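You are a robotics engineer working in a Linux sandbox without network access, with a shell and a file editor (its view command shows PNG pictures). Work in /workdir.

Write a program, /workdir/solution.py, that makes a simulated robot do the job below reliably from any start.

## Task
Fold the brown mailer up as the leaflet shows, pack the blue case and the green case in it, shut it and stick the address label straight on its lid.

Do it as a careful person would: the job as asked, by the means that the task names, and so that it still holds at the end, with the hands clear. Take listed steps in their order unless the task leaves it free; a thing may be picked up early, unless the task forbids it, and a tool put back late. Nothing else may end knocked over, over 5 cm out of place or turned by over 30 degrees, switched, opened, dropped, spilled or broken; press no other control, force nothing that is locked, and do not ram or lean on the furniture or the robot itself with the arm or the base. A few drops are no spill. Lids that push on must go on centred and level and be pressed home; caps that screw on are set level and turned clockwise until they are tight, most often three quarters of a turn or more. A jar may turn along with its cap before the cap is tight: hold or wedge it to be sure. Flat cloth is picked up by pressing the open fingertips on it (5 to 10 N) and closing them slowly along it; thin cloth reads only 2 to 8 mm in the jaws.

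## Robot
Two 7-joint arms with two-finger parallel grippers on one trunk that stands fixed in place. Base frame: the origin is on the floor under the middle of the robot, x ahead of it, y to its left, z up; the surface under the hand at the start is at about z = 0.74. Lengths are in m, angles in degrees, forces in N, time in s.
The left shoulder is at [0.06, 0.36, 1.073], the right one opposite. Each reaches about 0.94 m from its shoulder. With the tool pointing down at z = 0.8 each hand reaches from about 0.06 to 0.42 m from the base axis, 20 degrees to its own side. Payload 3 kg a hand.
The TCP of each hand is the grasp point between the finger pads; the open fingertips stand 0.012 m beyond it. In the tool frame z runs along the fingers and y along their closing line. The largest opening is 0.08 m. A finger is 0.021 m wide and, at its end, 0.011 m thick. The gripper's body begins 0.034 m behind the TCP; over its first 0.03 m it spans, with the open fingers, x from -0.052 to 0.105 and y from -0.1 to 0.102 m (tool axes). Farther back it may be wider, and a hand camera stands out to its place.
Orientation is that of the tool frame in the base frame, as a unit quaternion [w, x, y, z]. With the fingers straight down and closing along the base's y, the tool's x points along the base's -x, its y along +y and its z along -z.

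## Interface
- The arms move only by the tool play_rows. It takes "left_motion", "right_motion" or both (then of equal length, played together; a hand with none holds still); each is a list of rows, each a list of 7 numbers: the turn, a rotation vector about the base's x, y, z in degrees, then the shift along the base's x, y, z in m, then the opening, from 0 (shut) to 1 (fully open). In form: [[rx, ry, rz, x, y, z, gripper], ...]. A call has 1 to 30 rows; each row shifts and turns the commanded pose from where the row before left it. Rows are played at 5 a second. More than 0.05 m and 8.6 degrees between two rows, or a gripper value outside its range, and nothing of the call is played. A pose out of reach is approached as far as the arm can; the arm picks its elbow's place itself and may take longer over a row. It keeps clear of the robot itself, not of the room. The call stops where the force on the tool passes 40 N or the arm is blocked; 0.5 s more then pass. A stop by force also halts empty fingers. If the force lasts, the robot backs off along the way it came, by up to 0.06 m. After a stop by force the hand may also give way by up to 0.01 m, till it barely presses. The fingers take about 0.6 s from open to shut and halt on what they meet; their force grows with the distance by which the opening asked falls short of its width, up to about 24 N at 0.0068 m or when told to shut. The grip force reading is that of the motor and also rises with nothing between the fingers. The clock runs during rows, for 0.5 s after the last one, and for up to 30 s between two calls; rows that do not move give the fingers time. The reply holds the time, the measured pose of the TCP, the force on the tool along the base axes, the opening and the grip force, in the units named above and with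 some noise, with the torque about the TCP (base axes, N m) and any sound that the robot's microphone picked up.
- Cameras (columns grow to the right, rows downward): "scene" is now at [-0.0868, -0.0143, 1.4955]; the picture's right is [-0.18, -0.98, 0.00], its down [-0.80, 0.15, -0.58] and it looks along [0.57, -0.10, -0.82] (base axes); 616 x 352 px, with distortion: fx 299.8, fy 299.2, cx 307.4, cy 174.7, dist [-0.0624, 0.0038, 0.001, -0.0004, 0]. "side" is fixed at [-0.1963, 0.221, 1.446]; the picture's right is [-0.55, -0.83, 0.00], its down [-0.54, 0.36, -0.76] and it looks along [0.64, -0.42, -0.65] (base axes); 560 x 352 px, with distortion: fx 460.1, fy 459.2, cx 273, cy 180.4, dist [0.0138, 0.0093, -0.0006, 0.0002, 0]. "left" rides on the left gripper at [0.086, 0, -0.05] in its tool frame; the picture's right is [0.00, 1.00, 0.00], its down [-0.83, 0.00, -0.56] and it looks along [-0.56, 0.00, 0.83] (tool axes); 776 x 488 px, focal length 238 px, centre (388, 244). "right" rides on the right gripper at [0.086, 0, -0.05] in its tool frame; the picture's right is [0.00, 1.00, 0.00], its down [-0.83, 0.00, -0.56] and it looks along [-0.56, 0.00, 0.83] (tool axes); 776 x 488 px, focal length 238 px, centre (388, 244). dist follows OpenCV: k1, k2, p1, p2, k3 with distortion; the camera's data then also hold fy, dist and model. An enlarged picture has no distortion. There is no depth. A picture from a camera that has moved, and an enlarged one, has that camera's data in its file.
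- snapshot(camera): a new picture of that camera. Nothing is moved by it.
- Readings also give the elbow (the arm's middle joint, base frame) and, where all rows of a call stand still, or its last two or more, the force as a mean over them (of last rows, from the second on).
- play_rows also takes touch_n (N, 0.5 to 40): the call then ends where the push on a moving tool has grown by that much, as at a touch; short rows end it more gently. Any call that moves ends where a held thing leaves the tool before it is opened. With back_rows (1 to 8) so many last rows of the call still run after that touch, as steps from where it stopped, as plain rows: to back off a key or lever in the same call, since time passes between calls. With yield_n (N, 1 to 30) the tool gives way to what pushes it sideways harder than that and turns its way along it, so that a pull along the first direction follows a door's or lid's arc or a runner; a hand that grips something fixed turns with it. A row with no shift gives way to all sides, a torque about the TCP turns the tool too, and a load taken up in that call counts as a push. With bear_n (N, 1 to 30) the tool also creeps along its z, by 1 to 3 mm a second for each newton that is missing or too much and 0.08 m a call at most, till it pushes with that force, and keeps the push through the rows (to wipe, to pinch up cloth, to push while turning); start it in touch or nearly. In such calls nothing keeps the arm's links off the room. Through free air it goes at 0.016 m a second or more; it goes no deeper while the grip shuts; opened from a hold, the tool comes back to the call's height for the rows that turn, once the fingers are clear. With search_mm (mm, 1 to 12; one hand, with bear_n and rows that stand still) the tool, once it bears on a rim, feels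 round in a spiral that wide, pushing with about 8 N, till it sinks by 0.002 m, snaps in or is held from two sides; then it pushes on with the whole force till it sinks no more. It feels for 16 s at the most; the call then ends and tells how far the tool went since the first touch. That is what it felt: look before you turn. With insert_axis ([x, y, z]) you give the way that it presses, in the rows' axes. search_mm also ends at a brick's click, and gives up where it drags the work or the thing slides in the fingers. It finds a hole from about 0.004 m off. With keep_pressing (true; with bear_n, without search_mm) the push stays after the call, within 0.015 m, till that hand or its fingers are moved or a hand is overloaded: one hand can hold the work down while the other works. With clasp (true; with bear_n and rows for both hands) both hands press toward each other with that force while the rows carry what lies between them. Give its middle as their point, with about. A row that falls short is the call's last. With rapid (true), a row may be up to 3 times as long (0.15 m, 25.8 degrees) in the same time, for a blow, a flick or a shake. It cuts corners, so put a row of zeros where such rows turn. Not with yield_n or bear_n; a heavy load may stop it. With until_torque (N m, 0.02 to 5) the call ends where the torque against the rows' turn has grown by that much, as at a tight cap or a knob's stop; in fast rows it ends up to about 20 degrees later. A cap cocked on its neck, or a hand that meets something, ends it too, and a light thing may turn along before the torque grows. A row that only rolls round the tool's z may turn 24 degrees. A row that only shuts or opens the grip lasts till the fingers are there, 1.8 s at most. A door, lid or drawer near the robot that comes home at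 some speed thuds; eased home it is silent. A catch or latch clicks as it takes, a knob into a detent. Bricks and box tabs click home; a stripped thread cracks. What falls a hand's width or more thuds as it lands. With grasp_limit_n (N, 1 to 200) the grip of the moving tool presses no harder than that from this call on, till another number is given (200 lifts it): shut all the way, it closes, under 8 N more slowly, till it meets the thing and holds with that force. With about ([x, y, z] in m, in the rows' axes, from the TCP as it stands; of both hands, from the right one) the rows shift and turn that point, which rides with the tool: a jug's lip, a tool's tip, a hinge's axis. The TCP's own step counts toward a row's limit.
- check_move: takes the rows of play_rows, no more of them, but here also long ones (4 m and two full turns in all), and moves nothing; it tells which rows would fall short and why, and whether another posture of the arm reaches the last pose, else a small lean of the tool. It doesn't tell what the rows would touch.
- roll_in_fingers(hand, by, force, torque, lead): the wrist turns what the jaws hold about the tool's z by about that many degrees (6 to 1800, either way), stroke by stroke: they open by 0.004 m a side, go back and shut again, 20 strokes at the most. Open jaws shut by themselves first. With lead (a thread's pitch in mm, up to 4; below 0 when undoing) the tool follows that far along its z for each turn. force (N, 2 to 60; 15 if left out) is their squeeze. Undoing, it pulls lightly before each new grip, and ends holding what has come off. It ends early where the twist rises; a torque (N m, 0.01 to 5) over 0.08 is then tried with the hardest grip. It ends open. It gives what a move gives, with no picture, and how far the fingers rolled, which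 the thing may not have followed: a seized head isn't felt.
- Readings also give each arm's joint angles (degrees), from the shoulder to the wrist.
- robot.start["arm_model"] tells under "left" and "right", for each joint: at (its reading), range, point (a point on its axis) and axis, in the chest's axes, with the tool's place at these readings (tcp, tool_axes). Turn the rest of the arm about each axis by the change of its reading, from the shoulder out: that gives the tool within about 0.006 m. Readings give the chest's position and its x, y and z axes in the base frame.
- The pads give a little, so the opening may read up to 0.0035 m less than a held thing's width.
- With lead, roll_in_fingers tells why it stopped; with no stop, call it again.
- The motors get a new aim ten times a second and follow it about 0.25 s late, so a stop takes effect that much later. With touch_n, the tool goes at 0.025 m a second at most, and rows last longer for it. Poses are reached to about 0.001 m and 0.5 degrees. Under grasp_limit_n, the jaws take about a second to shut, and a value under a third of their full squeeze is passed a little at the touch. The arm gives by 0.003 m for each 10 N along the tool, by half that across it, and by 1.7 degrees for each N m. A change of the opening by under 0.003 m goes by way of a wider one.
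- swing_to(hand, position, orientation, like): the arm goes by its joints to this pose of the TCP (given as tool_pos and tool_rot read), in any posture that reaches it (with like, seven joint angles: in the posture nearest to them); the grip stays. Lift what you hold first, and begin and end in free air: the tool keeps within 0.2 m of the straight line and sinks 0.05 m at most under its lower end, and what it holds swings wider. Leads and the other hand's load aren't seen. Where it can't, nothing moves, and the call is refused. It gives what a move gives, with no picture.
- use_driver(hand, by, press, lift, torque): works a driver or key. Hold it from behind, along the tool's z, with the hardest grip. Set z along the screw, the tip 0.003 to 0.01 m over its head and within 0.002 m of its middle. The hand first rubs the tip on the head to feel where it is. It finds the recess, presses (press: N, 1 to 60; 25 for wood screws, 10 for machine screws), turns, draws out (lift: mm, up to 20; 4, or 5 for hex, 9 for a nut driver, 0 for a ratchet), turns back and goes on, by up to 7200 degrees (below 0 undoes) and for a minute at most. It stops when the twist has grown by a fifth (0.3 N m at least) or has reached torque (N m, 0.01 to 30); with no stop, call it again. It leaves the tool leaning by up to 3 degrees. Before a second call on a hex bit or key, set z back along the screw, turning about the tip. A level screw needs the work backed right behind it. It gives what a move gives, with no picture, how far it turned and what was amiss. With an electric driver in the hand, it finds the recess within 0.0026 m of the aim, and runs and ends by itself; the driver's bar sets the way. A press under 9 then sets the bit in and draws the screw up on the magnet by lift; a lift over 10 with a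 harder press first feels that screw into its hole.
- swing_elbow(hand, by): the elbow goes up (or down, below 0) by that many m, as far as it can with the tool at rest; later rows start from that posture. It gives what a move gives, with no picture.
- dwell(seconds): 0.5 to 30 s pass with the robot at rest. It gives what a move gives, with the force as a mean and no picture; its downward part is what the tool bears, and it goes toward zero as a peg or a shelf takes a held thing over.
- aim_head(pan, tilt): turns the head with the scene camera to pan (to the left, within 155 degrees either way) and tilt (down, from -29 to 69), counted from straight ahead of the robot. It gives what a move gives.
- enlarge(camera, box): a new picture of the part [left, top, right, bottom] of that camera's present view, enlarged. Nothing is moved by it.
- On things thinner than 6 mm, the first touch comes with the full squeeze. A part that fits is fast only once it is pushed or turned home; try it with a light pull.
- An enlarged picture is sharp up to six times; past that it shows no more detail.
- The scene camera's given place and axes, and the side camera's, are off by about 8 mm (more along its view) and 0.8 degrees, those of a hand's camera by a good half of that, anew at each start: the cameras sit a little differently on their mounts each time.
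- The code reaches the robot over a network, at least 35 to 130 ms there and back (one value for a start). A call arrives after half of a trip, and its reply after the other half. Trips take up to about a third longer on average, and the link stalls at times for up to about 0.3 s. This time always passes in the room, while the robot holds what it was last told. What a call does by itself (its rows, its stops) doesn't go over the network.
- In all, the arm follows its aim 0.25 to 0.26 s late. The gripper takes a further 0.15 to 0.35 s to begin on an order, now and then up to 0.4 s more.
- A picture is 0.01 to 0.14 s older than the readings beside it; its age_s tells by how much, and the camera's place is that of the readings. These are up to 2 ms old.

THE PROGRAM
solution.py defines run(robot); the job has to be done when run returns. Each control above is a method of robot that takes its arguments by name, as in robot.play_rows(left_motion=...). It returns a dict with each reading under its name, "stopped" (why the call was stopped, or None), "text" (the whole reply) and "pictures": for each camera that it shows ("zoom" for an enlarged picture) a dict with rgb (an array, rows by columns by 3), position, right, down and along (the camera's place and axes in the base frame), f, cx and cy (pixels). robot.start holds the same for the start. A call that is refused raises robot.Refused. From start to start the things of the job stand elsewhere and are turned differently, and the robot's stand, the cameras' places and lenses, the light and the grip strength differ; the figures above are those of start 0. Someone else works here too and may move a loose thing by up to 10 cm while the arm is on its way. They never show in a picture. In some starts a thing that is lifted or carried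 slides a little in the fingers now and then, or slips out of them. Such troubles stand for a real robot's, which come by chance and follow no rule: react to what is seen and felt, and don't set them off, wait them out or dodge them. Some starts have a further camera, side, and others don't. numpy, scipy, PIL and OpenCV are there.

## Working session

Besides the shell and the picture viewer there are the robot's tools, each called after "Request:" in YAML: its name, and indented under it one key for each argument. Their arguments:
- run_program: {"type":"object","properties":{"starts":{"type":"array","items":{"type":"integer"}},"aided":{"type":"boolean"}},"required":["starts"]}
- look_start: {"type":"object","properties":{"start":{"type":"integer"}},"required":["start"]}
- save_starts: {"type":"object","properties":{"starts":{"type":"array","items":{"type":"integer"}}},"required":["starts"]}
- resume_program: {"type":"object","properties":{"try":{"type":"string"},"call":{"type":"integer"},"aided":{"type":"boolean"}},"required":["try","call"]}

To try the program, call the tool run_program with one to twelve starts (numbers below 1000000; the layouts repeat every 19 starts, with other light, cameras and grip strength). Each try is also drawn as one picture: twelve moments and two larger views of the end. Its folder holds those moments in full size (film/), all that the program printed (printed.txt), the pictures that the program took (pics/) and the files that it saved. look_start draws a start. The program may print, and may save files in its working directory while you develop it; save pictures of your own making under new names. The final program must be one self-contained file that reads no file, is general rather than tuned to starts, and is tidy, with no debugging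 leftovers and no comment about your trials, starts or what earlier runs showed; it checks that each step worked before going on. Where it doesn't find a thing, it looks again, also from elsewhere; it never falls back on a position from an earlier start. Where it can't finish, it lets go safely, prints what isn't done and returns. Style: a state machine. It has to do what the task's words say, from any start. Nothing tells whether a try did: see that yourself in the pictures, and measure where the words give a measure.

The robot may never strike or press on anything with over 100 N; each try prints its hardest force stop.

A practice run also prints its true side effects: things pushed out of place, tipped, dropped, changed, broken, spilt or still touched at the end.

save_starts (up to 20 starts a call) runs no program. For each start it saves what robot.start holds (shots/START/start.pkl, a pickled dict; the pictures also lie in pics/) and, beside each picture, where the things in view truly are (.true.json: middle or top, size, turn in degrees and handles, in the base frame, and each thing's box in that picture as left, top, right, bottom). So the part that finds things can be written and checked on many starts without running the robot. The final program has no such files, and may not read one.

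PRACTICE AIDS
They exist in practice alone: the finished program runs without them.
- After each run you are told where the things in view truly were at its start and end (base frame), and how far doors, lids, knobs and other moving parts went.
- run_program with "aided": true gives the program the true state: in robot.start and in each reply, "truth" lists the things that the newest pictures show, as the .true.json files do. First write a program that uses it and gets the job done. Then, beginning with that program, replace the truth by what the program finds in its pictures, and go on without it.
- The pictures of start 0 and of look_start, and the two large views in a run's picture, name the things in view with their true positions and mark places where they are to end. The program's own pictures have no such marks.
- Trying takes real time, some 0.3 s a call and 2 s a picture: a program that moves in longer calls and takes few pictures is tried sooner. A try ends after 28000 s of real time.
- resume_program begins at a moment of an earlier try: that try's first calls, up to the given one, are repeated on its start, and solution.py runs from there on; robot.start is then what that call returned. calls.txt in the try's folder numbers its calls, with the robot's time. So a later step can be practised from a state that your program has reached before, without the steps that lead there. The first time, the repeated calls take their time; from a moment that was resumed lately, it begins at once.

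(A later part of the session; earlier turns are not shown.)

Request:
run_program:
  starts: [2,5,8,11,12,14,16,23,25,13,19,28]
  aided: true

```text
start 2: the program ran to its end; ended at 908 s after 764 calls; force stops 1, the hardest at 40 N; side effects: none; picture: runs/067_start2/film.png
truly, at the start (base frame, m): brown mailer middle [0.56, -0.1, 0.742], turned -161.0 degrees; case middle [0.498, 0.273, 0.748], turned 46.0 degrees; brown mailer inside top [0.562, -0.104, 0.743], turned -161.0 degrees; case middle [0.46, 0.135, 0.748], turned 155.0 degrees; address label middle [0.571, -0.422, 0.815], turned -104.0 degrees; guide pin middle [0.49, 0.365, 0.792], turned -90.0 degrees; small black plate middle [0.605, 0.375, 0.76], turned -90.0 degrees; guide pin middle [0.44, 0.365, 0.792], turned -90.0 degrees; brown mailer lid middle [0.608, -0.239, 0.742], turned to -0.0 degrees (shut 90.0, open 0.0); brown mailer tuck flap middle [0.631, -0.305, 0.742], turned to 0.0 degrees (shut 90.0, open 0.0); label feeder middle [0.619, -0.434, 0.777], turned -104.0 degrees; ribbed rest middle [0.605, 0.415, 0.748], turned -90.0 degrees; brown mailer right lid wing middle [0.52, -0.269, 0.742], turned to -0.0 degrees (shut 90.0, open 0.0); pin block middle [0.465, 0.365, 0.752], turned -90.0 degrees; brown mailer back wall middle [0.585, -0.17, 0.742], turned to -0.1 degrees (shut 90.0, open 0.0); brown mailer left lid wing middle [0.696, -0.209, 0.742], turned to -0.0 degrees (shut 90.0, open 0.0)
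truly, at the end (base frame, m): brown mailer middle [0.472, -0.055, 0.742], turned -89.0 degrees; case middle [0.703, 0.236, 0.748], turned 91.0 degrees; brown mailer inside top [0.476, -0.055, 0.743], turned -89.0 degrees; case middle [0.626, 0.234, 0.748], turned 90.0 degrees; address label middle [0.571, -0.422, 0.815], turned -104.0 degrees; guide pin middle [0.44, 0.365, 0.792], turned -90.0 degrees; guide pin middle [0.49, 0.365, 0.792], turned -90.0 degrees; pin block middle [0.465, 0.365, 0.752], turned -90.0 degrees; brown mailer right lid wing middle [0.527, -0.147, 0.843], turned to -1.3 degrees (shut 90.0, open 0.0); brown mailer right wall top middle [0.473, -0.135, 0.799], turned to 94.9 degrees (shut 90.0, open 0.0); small black plate middle [0.605, 0.375, 0.76], turned -90.0 degrees; brown mailer tuck flap middle [0.527, -0.054, 0.912], turned to -0.1 degrees (shut 90.0, open 0.0); brown mailer right front ear middle [0.445, -0.136, 0.771], turned to 89.3 degrees (shut 90.0, open 0.0); brown mailer right outer wall middle [0.474, -0.139, 0.771], turned to 89.5 degrees (shut 90.0, open 0.0); label feeder middle [0.619, -0.434, 0.777], turned -104.0 degrees; brown mailer right inner wall middle [0.473, -0.132, 0.771], turned to 84.4 degrees (shut 90.0, open 0.0)
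truly, parts that move: brown mailer lid turns from 90 (shut) to 0 (open) degrees: -0 at the start, -0 to -0 on the way, -0 at the end; brown mailer tuck flap turns from 90 (shut) to 0 (open) degrees: 0 at the start, 0 to 0 on the way, -0 at the end; brown mailer right lid wing turns from 90 (shut) to 0 (open) degrees: -0 at the start, -0 to -0 on the way, 0 at the end; brown mailer back wall turns from 90 (shut) to 0 (open) degrees: -0.1 at the start, -0.1 to -0.1 on the way, -0.1 at the end; brown mailer left lid wing turns from 90 (shut) to 0 (open) degrees: -0 at the start, -0 to -0 on the way, 0 at the end; brown mailer right back ear turns from 90 (shut) to 0 (open) degrees: -0 at the start, -0 to -0 on the way, -0 at the end; brown mailer right inner wall turns from 90 (shut) to 0 (open) degrees: -0 at the start, -0 to -0 on the way, -0 at the end; brown mailer right wall top turns from 90 (shut) to 0 (open) degrees: -0 at the start, -0 to -0 on the way, -0 at the end
Not done: raising the left side; rolling the left side in; p

start 5: the program ran to its end; ended at 939 s after 784 calls; force stops 2, the hardest at 40 N; side effects: none; picture: runs/067_start5/film.png
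truly, at the start (base frame, m): brown mailer middle [0.398, -0.176, 0.741], turned -92.0 degrees; case middle [0.599, 0.186, 0.748], turned -107.0 degrees; brown mailer inside top [0.402, -0.176, 0.743], turned -92.0 degrees; case middle [0.582, 0.045, 0.748], turned 56.0 degrees; address label middle [0.416, -0.479, 0.815], turned -68.0 degrees; label feeder middle [0.463, -0.461, 0.777], turned -68.0 degrees; brown mailer right inner wall middle [0.392, -0.352, 0.741], turned to -0.0 degrees (shut 90.0, open 0.0); brown mailer right wall top middle [0.393, -0.321, 0.741], turned to -0.0 degrees (shut 90.0, open 0.0); brown mailer right outer wall middle [0.395, -0.288, 0.741], turned to -0.0 degrees (shut 90.0, open 0.0); brown mailer right back ear middle [0.468, -0.278, 0.741], turned to 0.0 degrees (shut 90.0, open 0.0); brown mailer right front ear middle [0.322, -0.273, 0.741], turned to -0.0 degrees (shut 90.0, open 0.0); brown mailer left lid wing middle [0.548, -0.088, 0.741], turned to 0.0 degrees (shut 90.0, open 0.0); brown mailer right lid wing middle [0.542, -0.274, 0.741], turned to 0.0 degrees (shut 90.0, open 0.0); brown mailer left back ear middle [0.474, -0.079, 0.741], turned to 0.0 degrees (shut 90.0, open 0.0); brown mailer tuck flap middle [0.615, -0.183, 0.741], turned to -0.0 degrees (shut 90.0, open 0.0); brown mailer back wall middle [0.473, -0.178, 0.741], turned to -0.0 degrees (shut 90.0, open 0.0)
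truly, at the end (base frame, m): brown mailer middle [0.47, -0.107, 0.742], turned -89.0 degrees; case middle [0.705, 0.189, 0.748], turned -90.0 degrees; brown mailer inside top [0.474, -0.106, 0.743], turned -89.0 degrees; case middle [0.626, 0.188, 0.748], turned 90.0 degrees; address label middle [0.418, -0.48, 0.815], turned -72.0 degrees; guide pin middle [0.44, 0.315, 0.792], turned -90.0 degrees; guide pin middle [0.39, 0.315, 0.792], turned -90.0 degrees; brown mailer right lid wing middle [0.524, -0.199, 0.843], turned to -1.4 degrees (shut 90.0, open 0.0); pin block middle [0.415, 0.315, 0.752], turned -90.0 degrees; brown mailer right wall top middle [0.471, -0.187, 0.799], turned to 95.0 degrees (shut 90.0, open 0.0); brown mailer tuck flap middle [0.525, -0.106, 0.912], turned to 0.3 degrees (shut 90.0, open 0.0); label feeder middle [0.465, -0.464, 0.777], turned -72.0 degrees; small black plate middle [0.555, 0.325, 0.76], turned -90.0 degrees; brown mailer right front ear middle [0.443, -0.187, 0.77], turned to 89.3 degrees (shut 90.0, open 0.0); brown mailer right outer wall middle [0.471, -0.19, 0.771], turned to 89.5 degrees (shut 90.0, open 0.0); small black plate middle [0.555, 0.405, 0.76], turned -90.0 degrees
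truly, parts that move: brown mailer right inner wall turns from 90 (shut) to 0 (open) degrees: -0 at the start, -0 to -0 on the way, -0 at the end; brown mailer right wall top turns from 90 (shut) to 0 (open) degrees: -0 at the start, -0 to -0 on the way, -0 at the end; brown mailer right outer wall turns from 90 (shut) to 0 (open) degrees: -0 at the start, -0 to -0 on the way, 0 at the end; brown mailer right back ear turns from 90 (shut) to 0 (open) degrees: 0 at the start, 0 to 0.1 on the way, 0.1 at the end; brown mailer right front ear turns from 90 (shut) to 0 (open) degrees: -0 at the start, -0 to -0 on the way, -0 at the end; brown mailer left lid wing turns from 90 (shut) to 0 (open) degrees: 0 at the start, 0 to 0 on the way, 0 at the end; brown mailer right lid wing turns from 90 (shut) to 0 (open) degrees: 0 at the start, 0 to 0 on the way, 0 at the end; brown mailer left back ear turns from 90 (shut) to 0 (open) degrees: 0 at the start, 0 to 0 on the way, 0 at the end
Not done: raising the left side; rolling the left side in; p

start 8: the program ran to its end; ended at 1278 s after 968 calls; force stops 1, the hardest at 40 N; side effects: none; picture: runs/067_start8/film.png
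truly, at the start (base frame, m): brown mailer middle [0.528, -0.121, 0.741], turned -104.0 degrees; case middle [0.734, 0.2, 0.748], turned 80.0 degrees; brown mailer inside top [0.532, -0.122, 0.743], turned -104.0 degrees; case middle [0.669, 0.064, 0.748], turned -111.0 degrees; address label middle [0.65, -0.473, 0.815], turned -63.0 degrees; brown mailer left inner wall middle [0.571, 0.051, 0.741], turned to -0.0 degrees (shut 90.0, open 0.0); guide pin middle [0.54, 0.315, 0.792], turned -90.0 degrees; brown mailer left wall top middle [0.563, 0.02, 0.741], turned to -0.0 degrees (shut 90.0, open 0.0); small black plate middle [0.655, 0.325, 0.76], turned -90.0 degrees; guide pin middle [0.49, 0.315, 0.792], turned -90.0 degrees; brown mailer left outer wall middle [0.555, -0.011, 0.741], turned to -0.0 degrees (shut 90.0, open 0.0); brown mailer left back ear middle [0.623, -0.042, 0.741], turned to 0.0 degrees (shut 90.0, open 0.0); pin block middle [0.515, 0.315, 0.752], turned -90.0 degrees; brown mailer right inner wall middle [0.486, -0.292, 0.741], turned to -0.0 degrees (shut 90.0, open 0.0); brown mailer right wall top middle [0.494, -0.261, 0.741], turned to -0.0 degrees (shut 90.0, open 0.0); brown mailer right back ear middle [0.575, -0.235, 0.741], turned to 0.0 degrees (shut 90.0, open 0.0)
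truly, at the end (base frame, m): brown mailer middle [0.5, -0.086, 0.741], turned -88.0 degrees; case middle [0.499, -0.086, 0.751], turned 93.0 degrees; brown mailer inside top [0.504, -0.086, 0.743], turned -88.0 degrees; case middle [0.504, -0.086, 0.767], turned -87.0 degrees; address label middle [0.501, -0.102, 0.8], turned -87.0 degrees; guide pin middle [0.49, 0.315, 0.792], turned -90.0 degrees; guide pin middle [0.54, 0.315, 0.792], turned -90.0 degrees; pin block middle [0.515, 0.315, 0.752], turned -90.0 degrees; brown mailer right wall top middle [0.503, -0.167, 0.799], turned to 92.0 degrees (shut 90.0, open 0.0); brown mailer right front ear middle [0.475, -0.168, 0.771], turned to 89.3 degrees (shut 90.0, open 0.0); brown mailer right outer wall middle [0.504, -0.17, 0.771], turned to 89.4 degrees (shut 90.0, open 0.0); brown mailer right inner wall middle [0.503, -0.163, 0.771], turned to 87.3 degrees (shut 90.0, open 0.0); brown mailer right lid wing middle [0.512, -0.156, 0.778], turned to 95.3 degrees (shut 90.0, open 0.0); nest tray middle [0.515, 0.49, 0.757], turned -90.0 degrees; brown mailer right back ear middle [0.533, -0.165, 0.771], turned to 89.3 degrees (shut 90.0, open 0.0); small black plate middle [0.655, 0.325, 0.76], turned -90.0 degrees
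truly, parts that move: brown mailer left inner wall turns from 90 (shut) to 0 (open) degrees: -0 at the start, -0 to -0 on the way, -0 at the end; brown mailer left wall top turns from 90 (shut) to 0 (open) degrees: -0 at the start, -0 to -0 on the way, -0 at the end; brown mailer left outer wall turns from 90 (shut) to 0 (open) degrees: -0 at the start, -0 to -0 on the way, -0 at the end; brown mailer left back ear turns from 90 (shut) to 0 (open) degrees: 0 at the start, 0 to 0 on the way, 0 at the end; brown mailer right inner wall turns from 90 (shut) to 0 (open) degrees: -0 at the start, -0 to -0 on the way, -0 at the end; brown mailer right wall top turns from 90 (shut) to 0 (open) degrees: -0 at the start, -0 to -0 on the way, -0 at the end; brown mailer right back ear turns from 90 (shut) to 0 (open) degrees: 0 at the start, 0 to 0 on the way, 0 at the end; brown mailer right outer wall turns from 90 (shut) to 0 (open) degrees: -0 at the start, -0 to -0 on the way, -0 at the end
label on lid [16.3 -2.3] 0.8
label on lid [15.9 -0.6] -0.4
The mailer is folded, packed, shut and labelled.

start 11: the program ran to its end; ended at 1163 s after 915 calls; force stops 0; side effects: none; picture: runs/067_start11/film.png
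truly, at the start (base frame, m): brown mailer middle [0.574, -0.162, 0.742], turned -42.0 degrees; case middle [0.523, 0.212, 0.748], turned -62.0 degrees; brown mailer inside top [0.577, -0.159, 0.743], turned -42.0 degrees; case middle [0.684, 0.151, 0.748], turned 144.0 degrees; address label middle [0.561, -0.444, 0.815], turned -69.0 degrees; brown mailer left lid wing middle [0.602, 0.009, 0.742], turned to -0.0 degrees (shut 90.0, open 0.0); guide pin middle [0.49, 0.365, 0.792], turned -90.0 degrees; guide pin middle [0.54, 0.365, 0.792], turned -90.0 degrees; brown mailer left back ear middle [0.548, -0.042, 0.742], turned to 0.0 degrees (shut 90.0, open 0.0); brown mailer left inner wall middle [0.442, -0.045, 0.742], turned to -0.0 degrees (shut 90.0, open 0.0); brown mailer left wall top middle [0.466, -0.066, 0.742], turned to -0.0 degrees (shut 90.0, open 0.0); label feeder middle [0.608, -0.426, 0.777], turned -69.0 degrees; brown mailer front wall middle [0.525, -0.218, 0.742], turned to -0.0 degrees (shut 90.0, open 0.0); pin block middle [0.515, 0.365, 0.752], turned -90.0 degrees; brown mailer left outer wall middle [0.49, -0.087, 0.742], turned to -0.0 degrees (shut 90.0, open 0.0); brown mailer right front ear middle [0.6, -0.283, 0.742], turned to -0.0 degrees (shut 90.0, open 0.0)
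truly, at the end (base frame, m): brown mailer middle [0.513, -0.052, 0.741], turned -88.0 degrees; case middle [0.513, -0.052, 0.751], turned -88.0 degrees; brown mailer inside top [0.517, -0.052, 0.743], turned -88.0 degrees; case middle [0.515, -0.052, 0.767], turned 92.0 degrees; address label middle [0.529, -0.067, 0.799], turned -87.0 degrees; guide pin middle [0.49, 0.365, 0.792], turned -90.0 degrees; guide pin middle [0.54, 0.365, 0.792], turned -90.0 degrees; pin block middle [0.515, 0.365, 0.752], turned -90.0 degrees; label feeder middle [0.608, -0.426, 0.777], turned -69.0 degrees; brown mailer right wall top middle [0.517, -0.132, 0.8], turned to 90.0 degrees (shut 90.0, open 0.0); brown mailer right front ear middle [0.488, -0.133, 0.771], turned to 89.3 degrees (shut 90.0, open 0.0); brown mailer right outer wall middle [0.517, -0.135, 0.771], turned to 89.5 degrees (shut 90.0, open 0.0); brown mailer right inner wall middle [0.517, -0.128, 0.771], turned to 89.3 degrees (shut 90.0, open 0.0); brown mailer right lid wing middle [0.524, -0.122, 0.776], turned to 94.3 degrees (shut 90.0, open 0.0); nest tray middle [0.515, 0.54, 0.757], turned -90.0 degrees; small black plate middle [0.655, 0.375, 0.76], turned -90.0 degrees
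truly, parts that move: brown mailer left lid wing turns from 90 (shut) to 0 (open) degrees: -0 at the start, -0 to -0 on the way, -0 at the end; brown mailer left back ear turns from 90 (shut) to 0 (open) degrees: 0 at the start, 0 to 0 on the way, 0 at the end; brown mailer left inner wall turns from 90 (shut) to 0 (open) degrees: -0 at the start, -0 to -0 on the way, -0 at the end; brown mailer left wall top turns from 90 (shut) to 0 (open) degrees: -0 at the start, -0 to -0 on the way, -0 at the end; brown mailer front wall turns from 90 (shut) to 0 (open) degrees: -0 at the start, -0 to -0 on the way, -0 at the end; brown mailer left outer wall turns from 90 (shut) to 0 (open) degrees: -0 at the start, -0 to -0 on the way, -0 at the end; brown mailer right front ear turns from 90 (shut) to 0 (open) degrees: -0 at the start, -0 to -0 on the way, -0 at the end; brown mailer left front ear turns from 90 (shut) to 0 (open) degrees: -0 at the start, -0 to -0 on the way, -0 at the end
label on lid [15.1 11.7] 0.1
label on lid [15.1 13.2] 0.1
The mailer is folded, packed, shut and labelled.

start 12: the program ran to its end; ended at 1177 s after 866 calls; force stops 1, the hardest at 40 N; side effects: none; picture: runs/067_start12/film.png
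truly, at the start (base frame, m): brown mailer middle [0.627, -0.158, 0.742], turned -30.0 degrees; case middle [0.696, 0.238, 0.748], turned -43.0 degrees; brown mailer inside top [0.629, -0.155, 0.743], turned -30.0 degrees; case middle [0.522, 0.068, 0.748], turned -137.0 degrees; address label middle [0.625, -0.434, 0.815], turned -60.0 degrees; brown mailer left lid wing middle [0.622, 0.015, 0.742], turned to -0.0 degrees (shut 90.0, open 0.0); brown mailer tuck flap middle [0.737, 0.028, 0.742], turned to 0.0 degrees (shut 90.0, open 0.0); brown mailer lid middle [0.702, -0.031, 0.742], turned to -0.0 degrees (shut 90.0, open 0.0); guide pin middle [0.54, 0.365, 0.792], turned -90.0 degrees; brown mailer left back ear middle [0.578, -0.045, 0.742], turned to 0.0 degrees (shut 90.0, open 0.0); small black plate middle [0.655, 0.375, 0.76], turned -90.0 degrees; brown mailer left front ear middle [0.504, -0.171, 0.742], turned to -0.0 degrees (shut 90.0, open 0.0); brown mailer front wall middle [0.59, -0.222, 0.742], turned to -0.0 degrees (shut 90.0, open 0.0); guide pin middle [0.49, 0.365, 0.792], turned -90.0 degrees; label feeder middle [0.668, -0.409, 0.777], turned -60.0 degrees; leaflet middle [0.928, 0.002, 0.873], turned -78.0 degrees
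truly, at the end (base frame, m): brown mailer middle [0.493, -0.045, 0.741], turned -87.0 degrees; case middle [0.492, -0.046, 0.751], turned -87.0 degrees; brown mailer inside top [0.497, -0.045, 0.743], turned -87.0 degrees; case middle [0.492, -0.045, 0.767], turned -87.0 degrees; address label middle [0.505, -0.061, 0.799], turned -87.0 degrees; guide pin middle [0.49, 0.365, 0.792], turned -90.0 degrees; guide pin middle [0.54, 0.365, 0.792], turned -90.0 degrees; pin block middle [0.515, 0.365, 0.752], turned -90.0 degrees; brown mailer right wall top middle [0.497, -0.125, 0.799], turned to 92.4 degrees (shut 90.0, open 0.0); brown mailer right front ear middle [0.469, -0.126, 0.77], turned to 89.3 degrees (shut 90.0, open 0.0); brown mailer right outer wall middle [0.497, -0.128, 0.771], turned to 89.5 degrees (shut 90.0, open 0.0); brown mailer right inner wall middle [0.497, -0.121, 0.771], turned to 86.9 degrees (shut 90.0, open 0.0); brown mailer right lid wing middle [0.505, -0.114, 0.776], turned to 95.2 degrees (shut 90.0, open 0.0); brown mailer right back ear middle [0.526, -0.123, 0.771], turned to 89.3 degrees (shut 90.0, open 0.0); small black plate middle [0.655, 0.375, 0.76], turned -90.0 degrees; nest tray middle [0.515, 0.54, 0.757], turned -90.0 degrees
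truly, parts that move: brown mailer left lid wing turns from 90 (shut) to 0 (open) degrees: -0 at the start, -0 to -0 on the way, -0 at the end; brown mailer tuck flap turns from 90 (shut) to 0 (open) degrees: 0 at the start, 0 to 0 on the way, 0 at the end; brown mailer lid turns from 90 (shut) to 0 (open) degrees: -0 at the start, -0 to -0 on the way, 0 at the end; brown mailer left back ear turns from 90 (shut) to 0 (open) degrees: 0 at the start, 0 to 0 on the way, 0 at the end; brown mailer left front ear turns from 90 (shut) to 0 (open) degrees: -0 at the start, -0 to -0 on the way, -0 at the end; brown mailer front wall turns from 90 (shut) to 0 (open) degrees: -0 at the start, -0 to -0 on the way, -0 at the end; brown mailer left outer wall turns from 90 (shut) to 0 (open) degrees: -0 at the start, -0 to -0 on the way, -0 at the end; brown mailer right front ear turns from 90 (shut) to 0 (open) degrees: -0 at the start, -0 to -0 on the way, -0 at the end
label on lid [16.5  7.2] 0.4
label on lid [16.6  9.9] 0.1
The mailer is folded, packed, shut and labelled.

start 14: the program ran to its end; ended at 883 s after 734 calls; force stops 1, the hardest at 40 N; side effects: none; picture: runs/067_start14/film.png
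truly, at the start (base frame, m): brown mailer middle [0.484, -0.229, 0.742], turned -41.0 degrees; case middle [0.378, 0.09, 0.748], turned -46.0 degrees; brown mailer inside top [0.486, -0.226, 0.743], turned -41.0 degrees; case middle [0.495, 0.079, 0.748], turned -124.0 degrees; address label middle [0.551, -0.466, 0.815], turned -80.0 degrees; label feeder middle [0.601, -0.457, 0.777], turned -80.0 degrees; leaflet middle [0.781, -0.055, 0.873], turned -76.0 degrees; brown mailer right front ear middle [0.51, -0.35, 0.742], turned to -0.0 degrees (shut 90.0, open 0.0); brown mailer front wall middle [0.434, -0.285, 0.742], turned to -0.0 degrees (shut 90.0, open 0.0); brown mailer right wall top middle [0.592, -0.325, 0.742], turned to 0.0 degrees (shut 90.0, open 0.0); brown mailer right outer wall middle [0.568, -0.304, 0.742], turned to 0.1 degrees (shut 90.0, open 0.0); brown mailer right inner wall middle [0.616, -0.346, 0.742], turned to 0.0 degrees (shut 90.0, open 0.0); brown mailer tuck flap middle [0.627, -0.067, 0.742], turned to -0.0 degrees (shut 90.0, open 0.0); brown mailer left lid wing middle [0.511, -0.058, 0.742], turned to 0.2 degrees (shut 90.0, open 0.0); brown mailer lid middle [0.581, -0.119, 0.742], turned to 0.0 degrees (shut 90.0, open 0.0); brown mailer left front ear middle [0.361, -0.218, 0.742], turned to 0.0 degrees (shut 90.0, open 0.0)
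truly, at the end (base frame, m): brown mailer middle [0.473, -0.104, 0.741], turned -88.0 degrees; case middle [0.625, 0.19, 0.748], turned -90.0 degrees; brown mailer inside top [0.477, -0.104, 0.743], turned -88.0 degrees; case middle [0.704, 0.189, 0.748], turned -90.0 degrees; address label middle [0.551, -0.466, 0.815], turned -80.0 degrees; guide pin middle [0.39, 0.315, 0.792], turned -90.0 degrees; guide pin middle [0.34, 0.315, 0.792], turned -90.0 degrees; brown mailer right lid wing middle [0.528, -0.196, 0.843], turned to -1.5 degrees (shut 90.0, open 0.0); small black plate middle [0.505, 0.325, 0.76], turned -90.0 degrees; brown mailer right wall top middle [0.475, -0.185, 0.799], turned to 94.9 degrees (shut 90.0, open 0.0); pin block middle [0.365, 0.315, 0.752], turned -90.0 degrees; small black plate middle [0.505, 0.405, 0.76], turned -90.0 degrees; brown mailer tuck flap middle [0.528, -0.103, 0.912], turned to 0.2 degrees (shut 90.0, open 0.0); ribbed rest middle [0.505, 0.365, 0.748], turned -90.0 degrees; brown mailer right front ear middle [0.447, -0.185, 0.771], turned to 89.3 degrees (shut 90.0, open 0.0); brown mailer right outer wall middle [0.475, -0.188, 0.771], turned to 89.5 degrees (shut 90.0, open 0.0)
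truly, parts that move: brown mailer right front ear turns from 90 (shut) to 0 (open) degrees: -0 at the start, -0 to -0 on the way, -0 at the end; brown mailer front wall turns from 90 (shut) to 0 (open) degrees: -0 at the start, -0 to -0 on the way, -0 at the end; brown mailer right wall top turns from 90 (shut) to 0 (open) degrees: 0 at the start, 0 to 0 on the way, 0 at the end; brown mailer right outer wall turns from 90 (shut) to 0 (open) degrees: 0.1 at the start, 0.1 to 0.1 on the way, 0.1 at the end; brown mailer right inner wall turns from 90 (shut) to 0 (open) degrees: 0 at the start, 0 to 0 on the way, 0 at the end; brown mailer tuck flap turns from 90 (shut) to 0 (open) degrees: -0 at the start, -0 to -0 on the way, -0 at the end; brown mailer left lid wing turns from 90 (shut) to 0 (open) degrees: 0.2 at the start, 0.2 to 0.2 on the way, 0.2 at the end; brown mailer lid turns from 90 (shut) to 0 (open) degrees: 0 at the start, 0 to 0 on the way, 0 at the end
Not done: raising the left side; rolling the left side in; p

start 16: the program ran to its end; ended at 952 s after 765 calls; force stops 1, the hardest at 40 N; side effects: none; picture: runs/067_start16/film.png
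truly, at the start (base frame, m): brown mailer middle [0.612, -0.153, 0.742], turned -59.0 degrees; case middle [0.623, 0.162, 0.748], turned -140.0 degrees; brown mailer inside top [0.615, -0.151, 0.743], turned -59.0 degrees; case middle [0.512, 0.279, 0.748], turned 19.0 degrees; address label middle [0.496, -0.402, 0.815], turned -59.0 degrees; label feeder middle [0.539, -0.377, 0.777], turned -59.0 degrees; brown mailer right front ear middle [0.601, -0.276, 0.742], turned to -0.0 degrees (shut 90.0, open 0.0); brown mailer front wall middle [0.548, -0.191, 0.742], turned to -0.0 degrees (shut 90.0, open 0.0); brown mailer right outer wall middle [0.67, -0.249, 0.742], turned to -0.0 degrees (shut 90.0, open 0.0); brown mailer right wall top middle [0.687, -0.277, 0.742], turned to -0.0 degrees (shut 90.0, open 0.0); brown mailer left lid wing middle [0.689, 0.003, 0.742], turned to -0.0 degrees (shut 90.0, open 0.0); brown mailer right inner wall middle [0.703, -0.303, 0.742], turned to -0.0 degrees (shut 90.0, open 0.0); guide pin middle [0.54, 0.365, 0.792], turned -90.0 degrees; brown mailer left back ear middle [0.622, -0.03, 0.742], turned to 0.0 degrees (shut 90.0, open 0.0); brown mailer left inner wall middle [0.52, -0.002, 0.742], turned to -0.0 degrees (shut 90.0, open 0.0); small black plate middle [0.655, 0.375, 0.76], turned -90.0 degrees
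truly, at the end (base frame, m): brown mailer middle [0.481, -0.047, 0.741], turned -88.0 degrees; case middle [0.72, 0.239, 0.748], turned -90.0 degrees; brown mailer inside top [0.485, -0.047, 0.743], turned -88.0 degrees; case middle [0.636, 0.241, 0.748], turned 89.0 degrees; address label middle [0.496, -0.402, 0.815], turned -59.0 degrees; guide pin middle [0.492, 0.362, 0.792], turned -88.0 degrees; guide pin middle [0.542, 0.365, 0.792], turned -88.0 degrees; label feeder middle [0.539, -0.377, 0.777], turned -59.0 degrees; pin block middle [0.517, 0.364, 0.752], turned -88.0 degrees; brown mailer right lid wing middle [0.538, -0.137, 0.843], turned to -1.4 degrees (shut 90.0, open 0.0); brown mailer right wall top middle [0.485, -0.127, 0.799], turned to 94.2 degrees (shut 90.0, open 0.0); brown mailer right front ear middle [0.456, -0.128, 0.77], turned to 89.3 degrees (shut 90.0, open 0.0); brown mailer right outer wall middle [0.485, -0.13, 0.771], turned to 89.5 degrees (shut 90.0, open 0.0); brown mailer tuck flap middle [0.537, -0.044, 0.912], turned to -0.5 degrees (shut 90.0, open 0.0); brown mailer right inner wall middle [0.485, -0.123, 0.771], turned to 85.0 degrees (shut 90.0, open 0.0); brown mailer right back ear middle [0.513, -0.126, 0.771], turned to 89.3 degrees (shut 90.0, open 0.0)
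truly, parts that move: brown mailer right front ear turns from 90 (shut) to 0 (open) degrees: -0 at the start, -0 to -0 on the way, -0 at the end; brown mailer front wall turns from 90 (shut) to 0 (open) degrees: -0 at the start, -0 to -0 on the way, -0 at the end; brown mailer right outer wall turns from 90 (shut) to 0 (open) degrees: -0 at the start, -0 to -0 on the way, 0 at the end; brown mailer right wall top turns from 90 (shut) to 0 (open) degrees: -0 at the start, -0 to -0 on the way, -0 at the end; brown mailer left lid wing turns from 90 (shut) to 0 (open) degrees: -0 at the start, -0 to -0 on the way, -0 at the end; brown mailer right inner wall turns from 90 (shut) to 0 (open) degrees: -0 at the start, -0 to -0 on the way, -0 at the end; brown mailer left back ear turns from 90 (shut) to 0 (open) degrees: 0 at the start, 0 to 0 on the way, 0 at the end; brown mailer left inner wall turns from 90 (shut) to 0 (open) degrees: -0 at the start, -0 to -0 on the way, -0 at the end
Not done: raising the left side; rolling the left side in; p

start 23: the program ran to its end; ended at 1400 s after 1106 calls; force stops 2, the hardest at 40 N; side effects: none; picture: runs/067_start23/film.png
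truly, at the start (base frame, m): brown mailer middle [0.342, -0.054, 0.741], turned -113.0 degrees; case middle [0.504, 0.094, 0.748], turned 81.0 degrees; brown mailer inside top [0.346, -0.055, 0.743], turned -113.0 degrees; case middle [0.417, 0.22, 0.748], turned -35.0 degrees; address label middle [0.513, -0.34, 0.815], turned -90.0 degrees; label feeder middle [0.563, -0.34, 0.777], turned -90.0 degrees; leaflet middle [0.777, -0.147, 0.873], turned -93.0 degrees; brown mailer left inner wall middle [0.41, 0.109, 0.741], turned to -0.0 degrees (shut 90.0, open 0.0); small black plate middle [0.455, 0.375, 0.76], turned -90.0 degrees; brown mailer left wall top middle [0.398, 0.08, 0.741], turned to -0.0 degrees (shut 90.0, open 0.0); guide pin middle [0.34, 0.365, 0.792], turned -90.0 degrees; brown mailer left back ear middle [0.448, 0.01, 0.741], turned to 0.0 degrees (shut 90.0, open 0.0); brown mailer left outer wall middle [0.386, 0.05, 0.741], turned to -0.0 degrees (shut 90.0, open 0.0); brown mailer left lid wing middle [0.514, -0.025, 0.741], turned to 0.0 degrees (shut 90.0, open 0.0); ribbed rest middle [0.455, 0.415, 0.748], turned -90.0 degrees; brown mailer tuck flap middle [0.542, -0.138, 0.741], turned to -0.0 degrees (shut 90.0, open 0.0)
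truly, at the end (base frame, m): brown mailer middle [0.497, -0.041, 0.741], turned -88.0 degrees; case middle [0.5, -0.04, 0.751], turned 93.0 degrees; brown mailer inside top [0.501, -0.04, 0.743], turned -88.0 degrees; case middle [0.501, -0.042, 0.767], turned -87.0 degrees; address label middle [0.487, -0.06, 0.798], turned -88.0 degrees; guide pin middle [0.34, 0.365, 0.792], turned -90.0 degrees; small black plate middle [0.455, 0.375, 0.76], turned -90.0 degrees; guide pin middle [0.29, 0.365, 0.792], turned -90.0 degrees; label feeder middle [0.567, -0.362, 0.777], turned -80.0 degrees; small black plate middle [0.455, 0.455, 0.76], turned -90.0 degrees; ribbed rest middle [0.455, 0.415, 0.748], turned -90.0 degrees; pin block middle [0.315, 0.365, 0.752], turned -90.0 degrees; brown mailer right wall top middle [0.5, -0.121, 0.799], turned to 92.7 degrees (shut 90.0, open 0.0); gripper head middle [0.555, 0.545, 0.793], turned -90.0 degrees; brown mailer right front ear middle [0.472, -0.122, 0.771], turned to 89.3 degrees (shut 90.0, open 0.0); brown mailer right outer wall middle [0.501, -0.124, 0.771], turned to 89.5 degrees (shut 90.0, open 0.0)
truly, parts that move: brown mailer left inner wall turns from 90 (shut) to 0 (open) degrees: -0 at the start, -0 to -0 on the way, -0 at the end; brown mailer left wall top turns from 90 (shut) to 0 (open) degrees: -0 at the start, -0 to 0.2 on the way, 0.2 at the end; brown mailer left back ear turns from 90 (shut) to 0 (open) degrees: 0 at the start, 0 to 0 on the way, 0 at the end; brown mailer left outer wall turns from 90 (shut) to 0 (open) degrees: -0 at the start, -0 to -0 on the way, -0 at the end; brown mailer left lid wing turns from 90 (shut) to 0 (open) degrees: 0 at the start, 0 to 0 on the way, 0 at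 the end; brown mailer tuck flap turns from 90 (shut) to 0 (open) degrees: -0 at the start, -0 to -0 on the way, -0 at the end; brown mailer right lid wing turns from 90 (shut) to 0 (open) degrees: 0 at the start, 0 to 0 on the way, 0 at the end; brown mailer right back ear turns from 90 (shut) to 0 (open) degrees: 0 at the start, 0 to 0 on the way, 0 at the end
label on lid [ 19.1 -14.5] -0.3
label on lid [ 18.7 -13. ] -0.4
The mailer is folded, packed, shut and labelled.

start 25: the program ran to its end; ended at 1233 s after 968 calls; force stops 0; side effects: none; picture: runs/067_start25/film.png
truly, at the start (base frame, m): brown mailer middle [0.631, -0.062, 0.742], turned -117.0 degrees; case middle [0.731, 0.275, 0.748], turned 156.0 degrees; brown mailer inside top [0.635, -0.064, 0.743], turned -117.0 degrees; case middle [0.781, 0.133, 0.748], turned -16.0 degrees; address label middle [0.797, -0.39, 0.815], turned -119.0 degrees; guide pin middle [0.59, 0.365, 0.792], turned -90.0 degrees; guide pin middle [0.64, 0.365, 0.792], turned -90.0 degrees; brown mailer right inner wall middle [0.551, -0.22, 0.742], turned to -0.0 degrees (shut 90.0, open 0.0); brown mailer right wall top middle [0.566, -0.192, 0.742], turned to -0.0 degrees (shut 90.0, open 0.0); pin block middle [0.615, 0.365, 0.752], turned -90.0 degrees; brown mailer right outer wall middle [0.58, -0.163, 0.742], turned to -0.0 degrees (shut 90.0, open 0.0); brown mailer right back ear middle [0.651, -0.184, 0.742], turned to -0.0 degrees (shut 90.0, open 0.0); brown mailer right front ear middle [0.521, -0.118, 0.742], turned to -0.0 degrees (shut 90.0, open 0.0); brown mailer right lid wing middle [0.72, -0.212, 0.742], turned to -0.0 degrees (shut 90.0, open 0.0); small black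 plate middle [0.755, 0.375, 0.76], turned -90.0 degrees; brown mailer back wall middle [0.698, -0.096, 0.742], turned to -0.1 degrees (shut 90.0, open 0.0)
truly, at the end (base frame, m): brown mailer middle [0.576, -0.055, 0.741], turned -90.0 degrees; case middle [0.58, -0.054, 0.751], turned 91.0 degrees; brown mailer inside top [0.58, -0.055, 0.743], turned -90.0 degrees; case middle [0.581, -0.053, 0.767], turned -90.0 degrees; address label middle [0.578, -0.074, 0.799], turned -90.0 degrees; guide pin middle [0.59, 0.365, 0.792], turned -90.0 degrees; guide pin middle [0.64, 0.365, 0.792], turned -90.0 degrees; pin block middle [0.615, 0.365, 0.752], turned -90.0 degrees; brown mailer right wall top middle [0.576, -0.136, 0.8], turned to 90.0 degrees (shut 90.0, open 0.0); brown mailer right front ear middle [0.548, -0.136, 0.771], turned to 89.3 degrees (shut 90.0, open 0.0); brown mailer right outer wall middle [0.577, -0.139, 0.771], turned to 89.5 degrees (shut 90.0, open 0.0); brown mailer right inner wall middle [0.576, -0.132, 0.771], turned to 89.3 degrees (shut 90.0, open 0.0); brown mailer right lid wing middle [0.584, -0.125, 0.777], turned to 95.1 degrees (shut 90.0, open 0.0); brown mailer right back ear middle [0.605, -0.135, 0.77], turned to 89.3 degrees (shut 90.0, open 0.0); nest tray middle [0.615, 0.54, 0.757], turned -90.0 degrees; brown mailer front wall middle [0.528, -0.056, 0.77], turned to 85.0 degrees (shut 90.0, open 0.0)
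truly, parts that move: brown mailer right inner wall turns from 90 (shut) to 0 (open) degrees: -0 at the start, -0 to -0 on the way, -0 at the end; brown mailer right wall top turns from 90 (shut) to 0 (open) degrees: -0 at the start, -0 to -0 on the way, -0 at the end; brown mailer right outer wall turns from 90 (shut) to 0 (open) degrees: -0 at the start, -0 to -0 on the way, 0 at the end; brown mailer right back ear turns from 90 (shut) to 0 (open) degrees: -0 at the start, -0 to -0 on the way, -0 at the end; brown mailer right front ear turns from 90 (shut) to 0 (open) degrees: -0 at the start, -0 to -0 on the way, -0 at the end; brown mailer right lid wing turns from 90 (shut) to 0 (open) degrees: -0 at the start, -0 to -0 on the way, -0 at the end; brown mailer back wall turns from 90 (shut) to 0 (open) degrees: -0.1 at the start, -0.1 to -0.1 on the way, -0.1 at the end; brown mailer front wall turns from 90 (shut) to 0 (open) degrees: -0 at the start, -0 to -0 on the way, -0 at the end
label on lid [18.4 -2.5] -0.1
label on lid [18.1  0.5] -0.0
The mailer is folded, packed, shut and labelled.

start 13: the program ran to its end; ended at 1327 s after 992 calls; force stops 0; side effects: none; picture: runs/067_start13/film.png
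truly, at the start (base frame, m): brown mailer middle [0.671, -0.094, 0.742], turned 155.0 degrees; case middle [0.522, 0.176, 0.748], turned 105.0 degrees; brown mailer inside top [0.669, -0.098, 0.743], turned 155.0 degrees; case middle [0.772, 0.157, 0.748], turned -65.0 degrees; address label middle [0.661, -0.47, 0.815], turned -90.0 degrees; guide pin middle [0.59, 0.315, 0.792], turned -90.0 degrees; brown mailer tuck flap middle [0.58, -0.29, 0.742], turned to 0.0 degrees (shut 90.0, open 0.0); brown mailer lid middle [0.609, -0.228, 0.742], turned to -0.0 degrees (shut 90.0, open 0.0); guide pin middle [0.54, 0.315, 0.792], turned -90.0 degrees; brown mailer left lid wing middle [0.693, -0.266, 0.742], turned to -0.0 degrees (shut 90.0, open 0.0); label feeder middle [0.711, -0.47, 0.777], turned -90.0 degrees; brown mailer right lid wing middle [0.525, -0.188, 0.742], turned to -0.0 degrees (shut 90.0, open 0.0); brown mailer back wall middle [0.64, -0.162, 0.742], turned to -0.1 degrees (shut 90.0, open 0.0); small black plate middle [0.705, 0.325, 0.76], turned -90.0 degrees; pin block middle [0.565, 0.315, 0.752], turned -90.0 degrees; brown mailer left back ear middle [0.731, -0.202, 0.742], turned to 0.0 degrees (shut 90.0, open 0.0)
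truly, at the end (base frame, m): brown mailer middle [0.531, -0.093, 0.741], turned -89.0 degrees; case middle [0.531, -0.093, 0.751], turned 91.0 degrees; brown mailer inside top [0.535, -0.093, 0.743], turned -89.0 degrees; case middle [0.532, -0.093, 0.767], turned -90.0 degrees; address label middle [0.551, -0.112, 0.806], turned -89.0 degrees; guide pin middle [0.54, 0.315, 0.792], turned -90.0 degrees; guide pin middle [0.59, 0.315, 0.792], turned -90.0 degrees; brown mailer right wall top middle [0.533, -0.173, 0.799], turned to 92.4 degrees (shut 90.0, open 0.0); pin block middle [0.565, 0.315, 0.752], turned -90.0 degrees; brown mailer right front ear middle [0.504, -0.173, 0.771], turned to 89.3 degrees (shut 90.0, open 0.0); brown mailer right lid wing middle [0.536, -0.163, 0.786], turned to 94.9 degrees (shut 90.0, open 0.0); brown mailer right outer wall middle [0.533, -0.176, 0.771], turned to 89.5 degrees (shut 90.0, open 0.0); brown mailer right inner wall middle [0.533, -0.169, 0.771], turned to 86.8 degrees (shut 90.0, open 0.0); brown mailer right back ear middle [0.561, -0.172, 0.77], turned to 89.3 degrees (shut 90.0, open 0.0); nest tray middle [0.565, 0.49, 0.757], turned -90.0 degrees; brown mailer tuck flap middle [0.49, -0.094, 0.789], turned to 91.0 degrees (shut 90.0, open 0.0)
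truly, parts that move: brown mailer tuck flap turns from 90 (shut) to 0 (open) degrees: 0 at the start, 0 to 0 on the way, 0 at the end; brown mailer lid turns from 90 (shut) to 0 (open) degrees: -0 at the start, -0 to -0 on the way, -0 at the end; brown mailer left lid wing turns from 90 (shut) to 0 (open) degrees: -0 at the start, -0 to -0 on the way, -0 at the end; brown mailer right lid wing turns from 90 (shut) to 0 (open) degrees: -0 at the start, -0 to -0 on the way, -0 at the end; brown mailer back wall turns from 90 (shut) to 0 (open) degrees: -0.1 at the start, -0.1 to -0.1 on the way, -0.1 at the end; brown mailer left back ear turns from 90 (shut) to 0 (open) degrees: 0 at the start, 0 to 0 on the way, 0 at the end; brown mailer right back ear turns from 90 (shut) to 0 (open) degrees: -0 at the start, -0 to -0 on the way, 0 at the end; brown mailer front wall turns from 90 (shut) to 0 (open) degrees: -0 at the start, -0 to -0 on the way, -0 at the end
label on lid [19.6 18.8] 0.2
label on lid [19.8 24. ] 1.8
The mailer is folded, packed, shut and labelled.

start 19: the program ran to its end; ended at 975 s after 745 calls; force stops 4, the hardest at 40 N; side effects: none; picture: runs/067_start19/film.png
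truly, at the start (base frame, m): brown mailer middle [0.468, -0.281, 0.742], turned 6.0 degrees; case middle [0.357, 0.013, 0.748], turned -111.0 degrees; brown mailer inside top [0.467, -0.277, 0.743], turned 6.0 degrees; case middle [0.529, 0.172, 0.748], turned -144.0 degrees; address label middle [0.456, -0.49, 0.815], turned -77.0 degrees; brown mailer tuck flap middle [0.443, -0.066, 0.742], turned to 0.0 degrees (shut 90.0, open 0.0); brown mailer lid middle [0.451, -0.135, 0.742], turned to -0.0 degrees (shut 90.0, open 0.0); brown mailer right lid wing middle [0.543, -0.125, 0.742], turned to -0.0 degrees (shut 90.0, open 0.0); brown mailer left lid wing middle [0.359, -0.145, 0.742], turned to -0.0 degrees (shut 90.0, open 0.0); brown mailer back wall middle [0.459, -0.207, 0.742], turned to -0.1 degrees (shut 90.0, open 0.0); brown mailer right back ear middle [0.558, -0.198, 0.742], turned to -0.0 degrees (shut 90.0, open 0.0); label feeder middle [0.505, -0.479, 0.777], turned -77.0 degrees; leaflet middle [0.768, -0.067, 0.873], turned -79.0 degrees; brown mailer left back ear middle [0.361, -0.22, 0.742], turned to 0.0 degrees (shut 90.0, open 0.0); brown mailer left front ear middle [0.377, -0.365, 0.742], turned to -0.0 degrees (shut 90.0, open 0.0); brown mailer right outer wall middle [0.579, -0.269, 0.742], turned to -0.0 degrees (shut 90.0, open 0.0)
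truly, at the end (base frame, m): brown mailer middle [0.469, -0.094, 0.742], turned -88.0 degrees; case middle [0.625, 0.194, 0.748], turned -90.0 degrees; brown mailer inside top [0.473, -0.094, 0.743], turned -88.0 degrees; case middle [0.705, 0.197, 0.748], turned -90.0 degrees; address label middle [0.456, -0.49, 0.815], turned -77.0 degrees; guide pin middle [0.39, 0.315, 0.792], turned -90.0 degrees; guide pin middle [0.34, 0.315, 0.792], turned -90.0 degrees; brown mailer right lid wing middle [0.525, -0.185, 0.843], turned to -1.3 degrees (shut 90.0, open 0.0); small black plate middle [0.505, 0.325, 0.76], turned -90.0 degrees; pin block middle [0.365, 0.315, 0.752], turned -90.0 degrees; small black plate middle [0.505, 0.405, 0.76], turned -90.0 degrees; brown mailer right wall top middle [0.472, -0.174, 0.799], turned to 94.9 degrees (shut 90.0, open 0.0); brown mailer tuck flap middle [0.525, -0.092, 0.912], turned to 0.1 degrees (shut 90.0, open 0.0); ribbed rest middle [0.505, 0.365, 0.748], turned -90.0 degrees; label feeder middle [0.505, -0.479, 0.777], turned -77.0 degrees; brown mailer right front ear middle [0.443, -0.175, 0.771], turned to 89.3 degrees (shut 90.0, open 0.0)
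truly, parts that move: brown mailer tuck flap turns from 90 (shut) to 0 (open) degrees: 0 at the start, 0 to 0 on the way, 0 at the end; brown mailer lid turns from 90 (shut) to 0 (open) degrees: -0 at the start, -0 to -0 on the way, -0 at the end; brown mailer right lid wing turns from 90 (shut) to 0 (open) degrees: -0 at the start, -0 to -0 on the way, -0 at the end; brown mailer left lid wing turns from 90 (shut) to 0 (open) degrees: -0 at the start, -0 to -0 on the way, -0 at the end; brown mailer back wall turns from 90 (shut) to 0 (open) degrees: -0.1 at the start, -0.1 to -0.1 on the way, -0.1 at the end; brown mailer right back ear turns from 90 (shut) to 0 (open) degrees: -0 at the start, -0 to -0 on the way, 0 at the end; brown mailer left back ear turns from 90 (shut) to 0 (open) degrees: 0 at the start, 0 to 0 on the way, 0 at the end; brown mailer left front ear turns from 90 (shut) to 0 (open) degrees: -0 at the start, -0 to -0 on the way, 0 at the end
Not done: raising the left side; rolling the left side in; p

start 28: the program ran to its end; ended at 942 s after 776 calls; force stops 2, the hardest at 40 N; side effects: none; picture: runs/067_start28/film.png
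truly, at the start (base frame, m): brown mailer middle [0.452, -0.288, 0.742], turned 23.0 degrees; case middle [0.349, 0.041, 0.748], turned -102.0 degrees; brown mailer inside top [0.451, -0.285, 0.743], turned 23.0 degrees; case middle [0.536, 0.036, 0.748], turned -21.0 degrees; address label middle [0.549, -0.439, 0.815], turned -118.0 degrees; brown mailer right lid wing middle [0.48, -0.117, 0.742], turned to -0.0 degrees (shut 90.0, open 0.0); brown mailer tuck flap middle [0.368, -0.089, 0.742], turned to 0.0 degrees (shut 90.0, open 0.0); brown mailer lid middle [0.395, -0.153, 0.742], turned to -0.0 degrees (shut 90.0, open 0.0); brown mailer right back ear middle [0.515, -0.182, 0.742], turned to -0.0 degrees (shut 90.0, open 0.0); brown mailer back wall middle [0.423, -0.22, 0.742], turned to -0.1 degrees (shut 90.0, open 0.0); label feeder middle [0.593, -0.462, 0.777], turned -118.0 degrees; brown mailer right outer wall middle [0.556, -0.244, 0.742], turned to -0.0 degrees (shut 90.0, open 0.0); brown mailer right wall top middle [0.586, -0.232, 0.742], turned to -0.0 degrees (shut 90.0, open 0.0); brown mailer right inner wall middle [0.615, -0.219, 0.742], turned to -0.0 degrees (shut 90.0, open 0.0); brown mailer left lid wing middle [0.309, -0.189, 0.742], turned to -0.0 degrees (shut 90.0, open 0.0); brown mailer left front ear middle [0.389, -0.394, 0.742], turned to -0.0 degrees (shut 90.0, open 0.0)
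truly, at the end (base frame, m): brown mailer middle [0.474, -0.139, 0.741], turned -92.0 degrees; case middle [0.624, 0.141, 0.748], turned -90.0 degrees; brown mailer inside top [0.478, -0.139, 0.743], turned -92.0 degrees; case middle [0.705, 0.145, 0.748], turned -90.0 degrees; address label middle [0.554, -0.45, 0.815], turned -119.0 degrees; brown mailer right lid wing middle [0.524, -0.234, 0.843], turned to -1.4 degrees (shut 90.0, open 0.0); guide pin middle [0.39, 0.265, 0.792], turned -90.0 degrees; brown mailer tuck flap middle [0.529, -0.141, 0.912], turned to -0.4 degrees (shut 90.0, open 0.0); brown mailer right wall top middle [0.472, -0.219, 0.799], turned to 94.8 degrees (shut 90.0, open 0.0); guide pin middle [0.34, 0.265, 0.792], turned -90.0 degrees; small black plate middle [0.505, 0.355, 0.76], turned -90.0 degrees; small black plate middle [0.505, 0.275, 0.76], turned -90.0 degrees; brown mailer right front ear middle [0.444, -0.219, 0.771], turned to 89.3 degrees (shut 90.0, open 0.0); brown mailer right outer wall middle [0.472, -0.223, 0.771], turned to 89.5 degrees (shut 90.0, open 0.0); brown mailer right inner wall middle [0.472, -0.216, 0.771], turned to 84.4 degrees (shut 90.0, open 0.0); brown mailer lid middle [0.526, -0.141, 0.843], turned to 3.7 degrees (shut 90.0, open 0.0)
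truly, parts that move: brown mailer right lid wing turns from 90 (shut) to 0 (open) degrees: -0 at the start, -0 to -0 on the way, -0 at the end; brown mailer tuck flap turns from 90 (shut) to 0 (open) degrees: 0 at the start, 0 to 0 on the way, 0 at the end; brown mailer lid turns from 90 (shut) to 0 (open) degrees: -0 at the start, -0 to -0 on the way, -0 at the end; brown mailer right back ear turns from 90 (shut) to 0 (open) degrees: -0 at the start, -0 to -0 on the way, 0 at the end; brown mailer back wall turns from 90 (shut) to 0 (open) degrees: -0.1 at the start, -0.1 to -0.1 on the way, -0.1 at the end; brown mailer right outer wall turns from 90 (shut) to 0 (open) degrees: -0 at the start, -0 to -0 on the way, -0 at the end; brown mailer right wall top turns from 90 (shut) to 0 (open) degrees: -0 at the start, -0 to -0 on the way, -0 at the end; brown mailer right inner wall turns from 90 (shut) to 0 (open) degrees: -0 at the start, -0 to -0 on the way, -0 at the end
Not done: raising the left side; rolling the left side in; p
```

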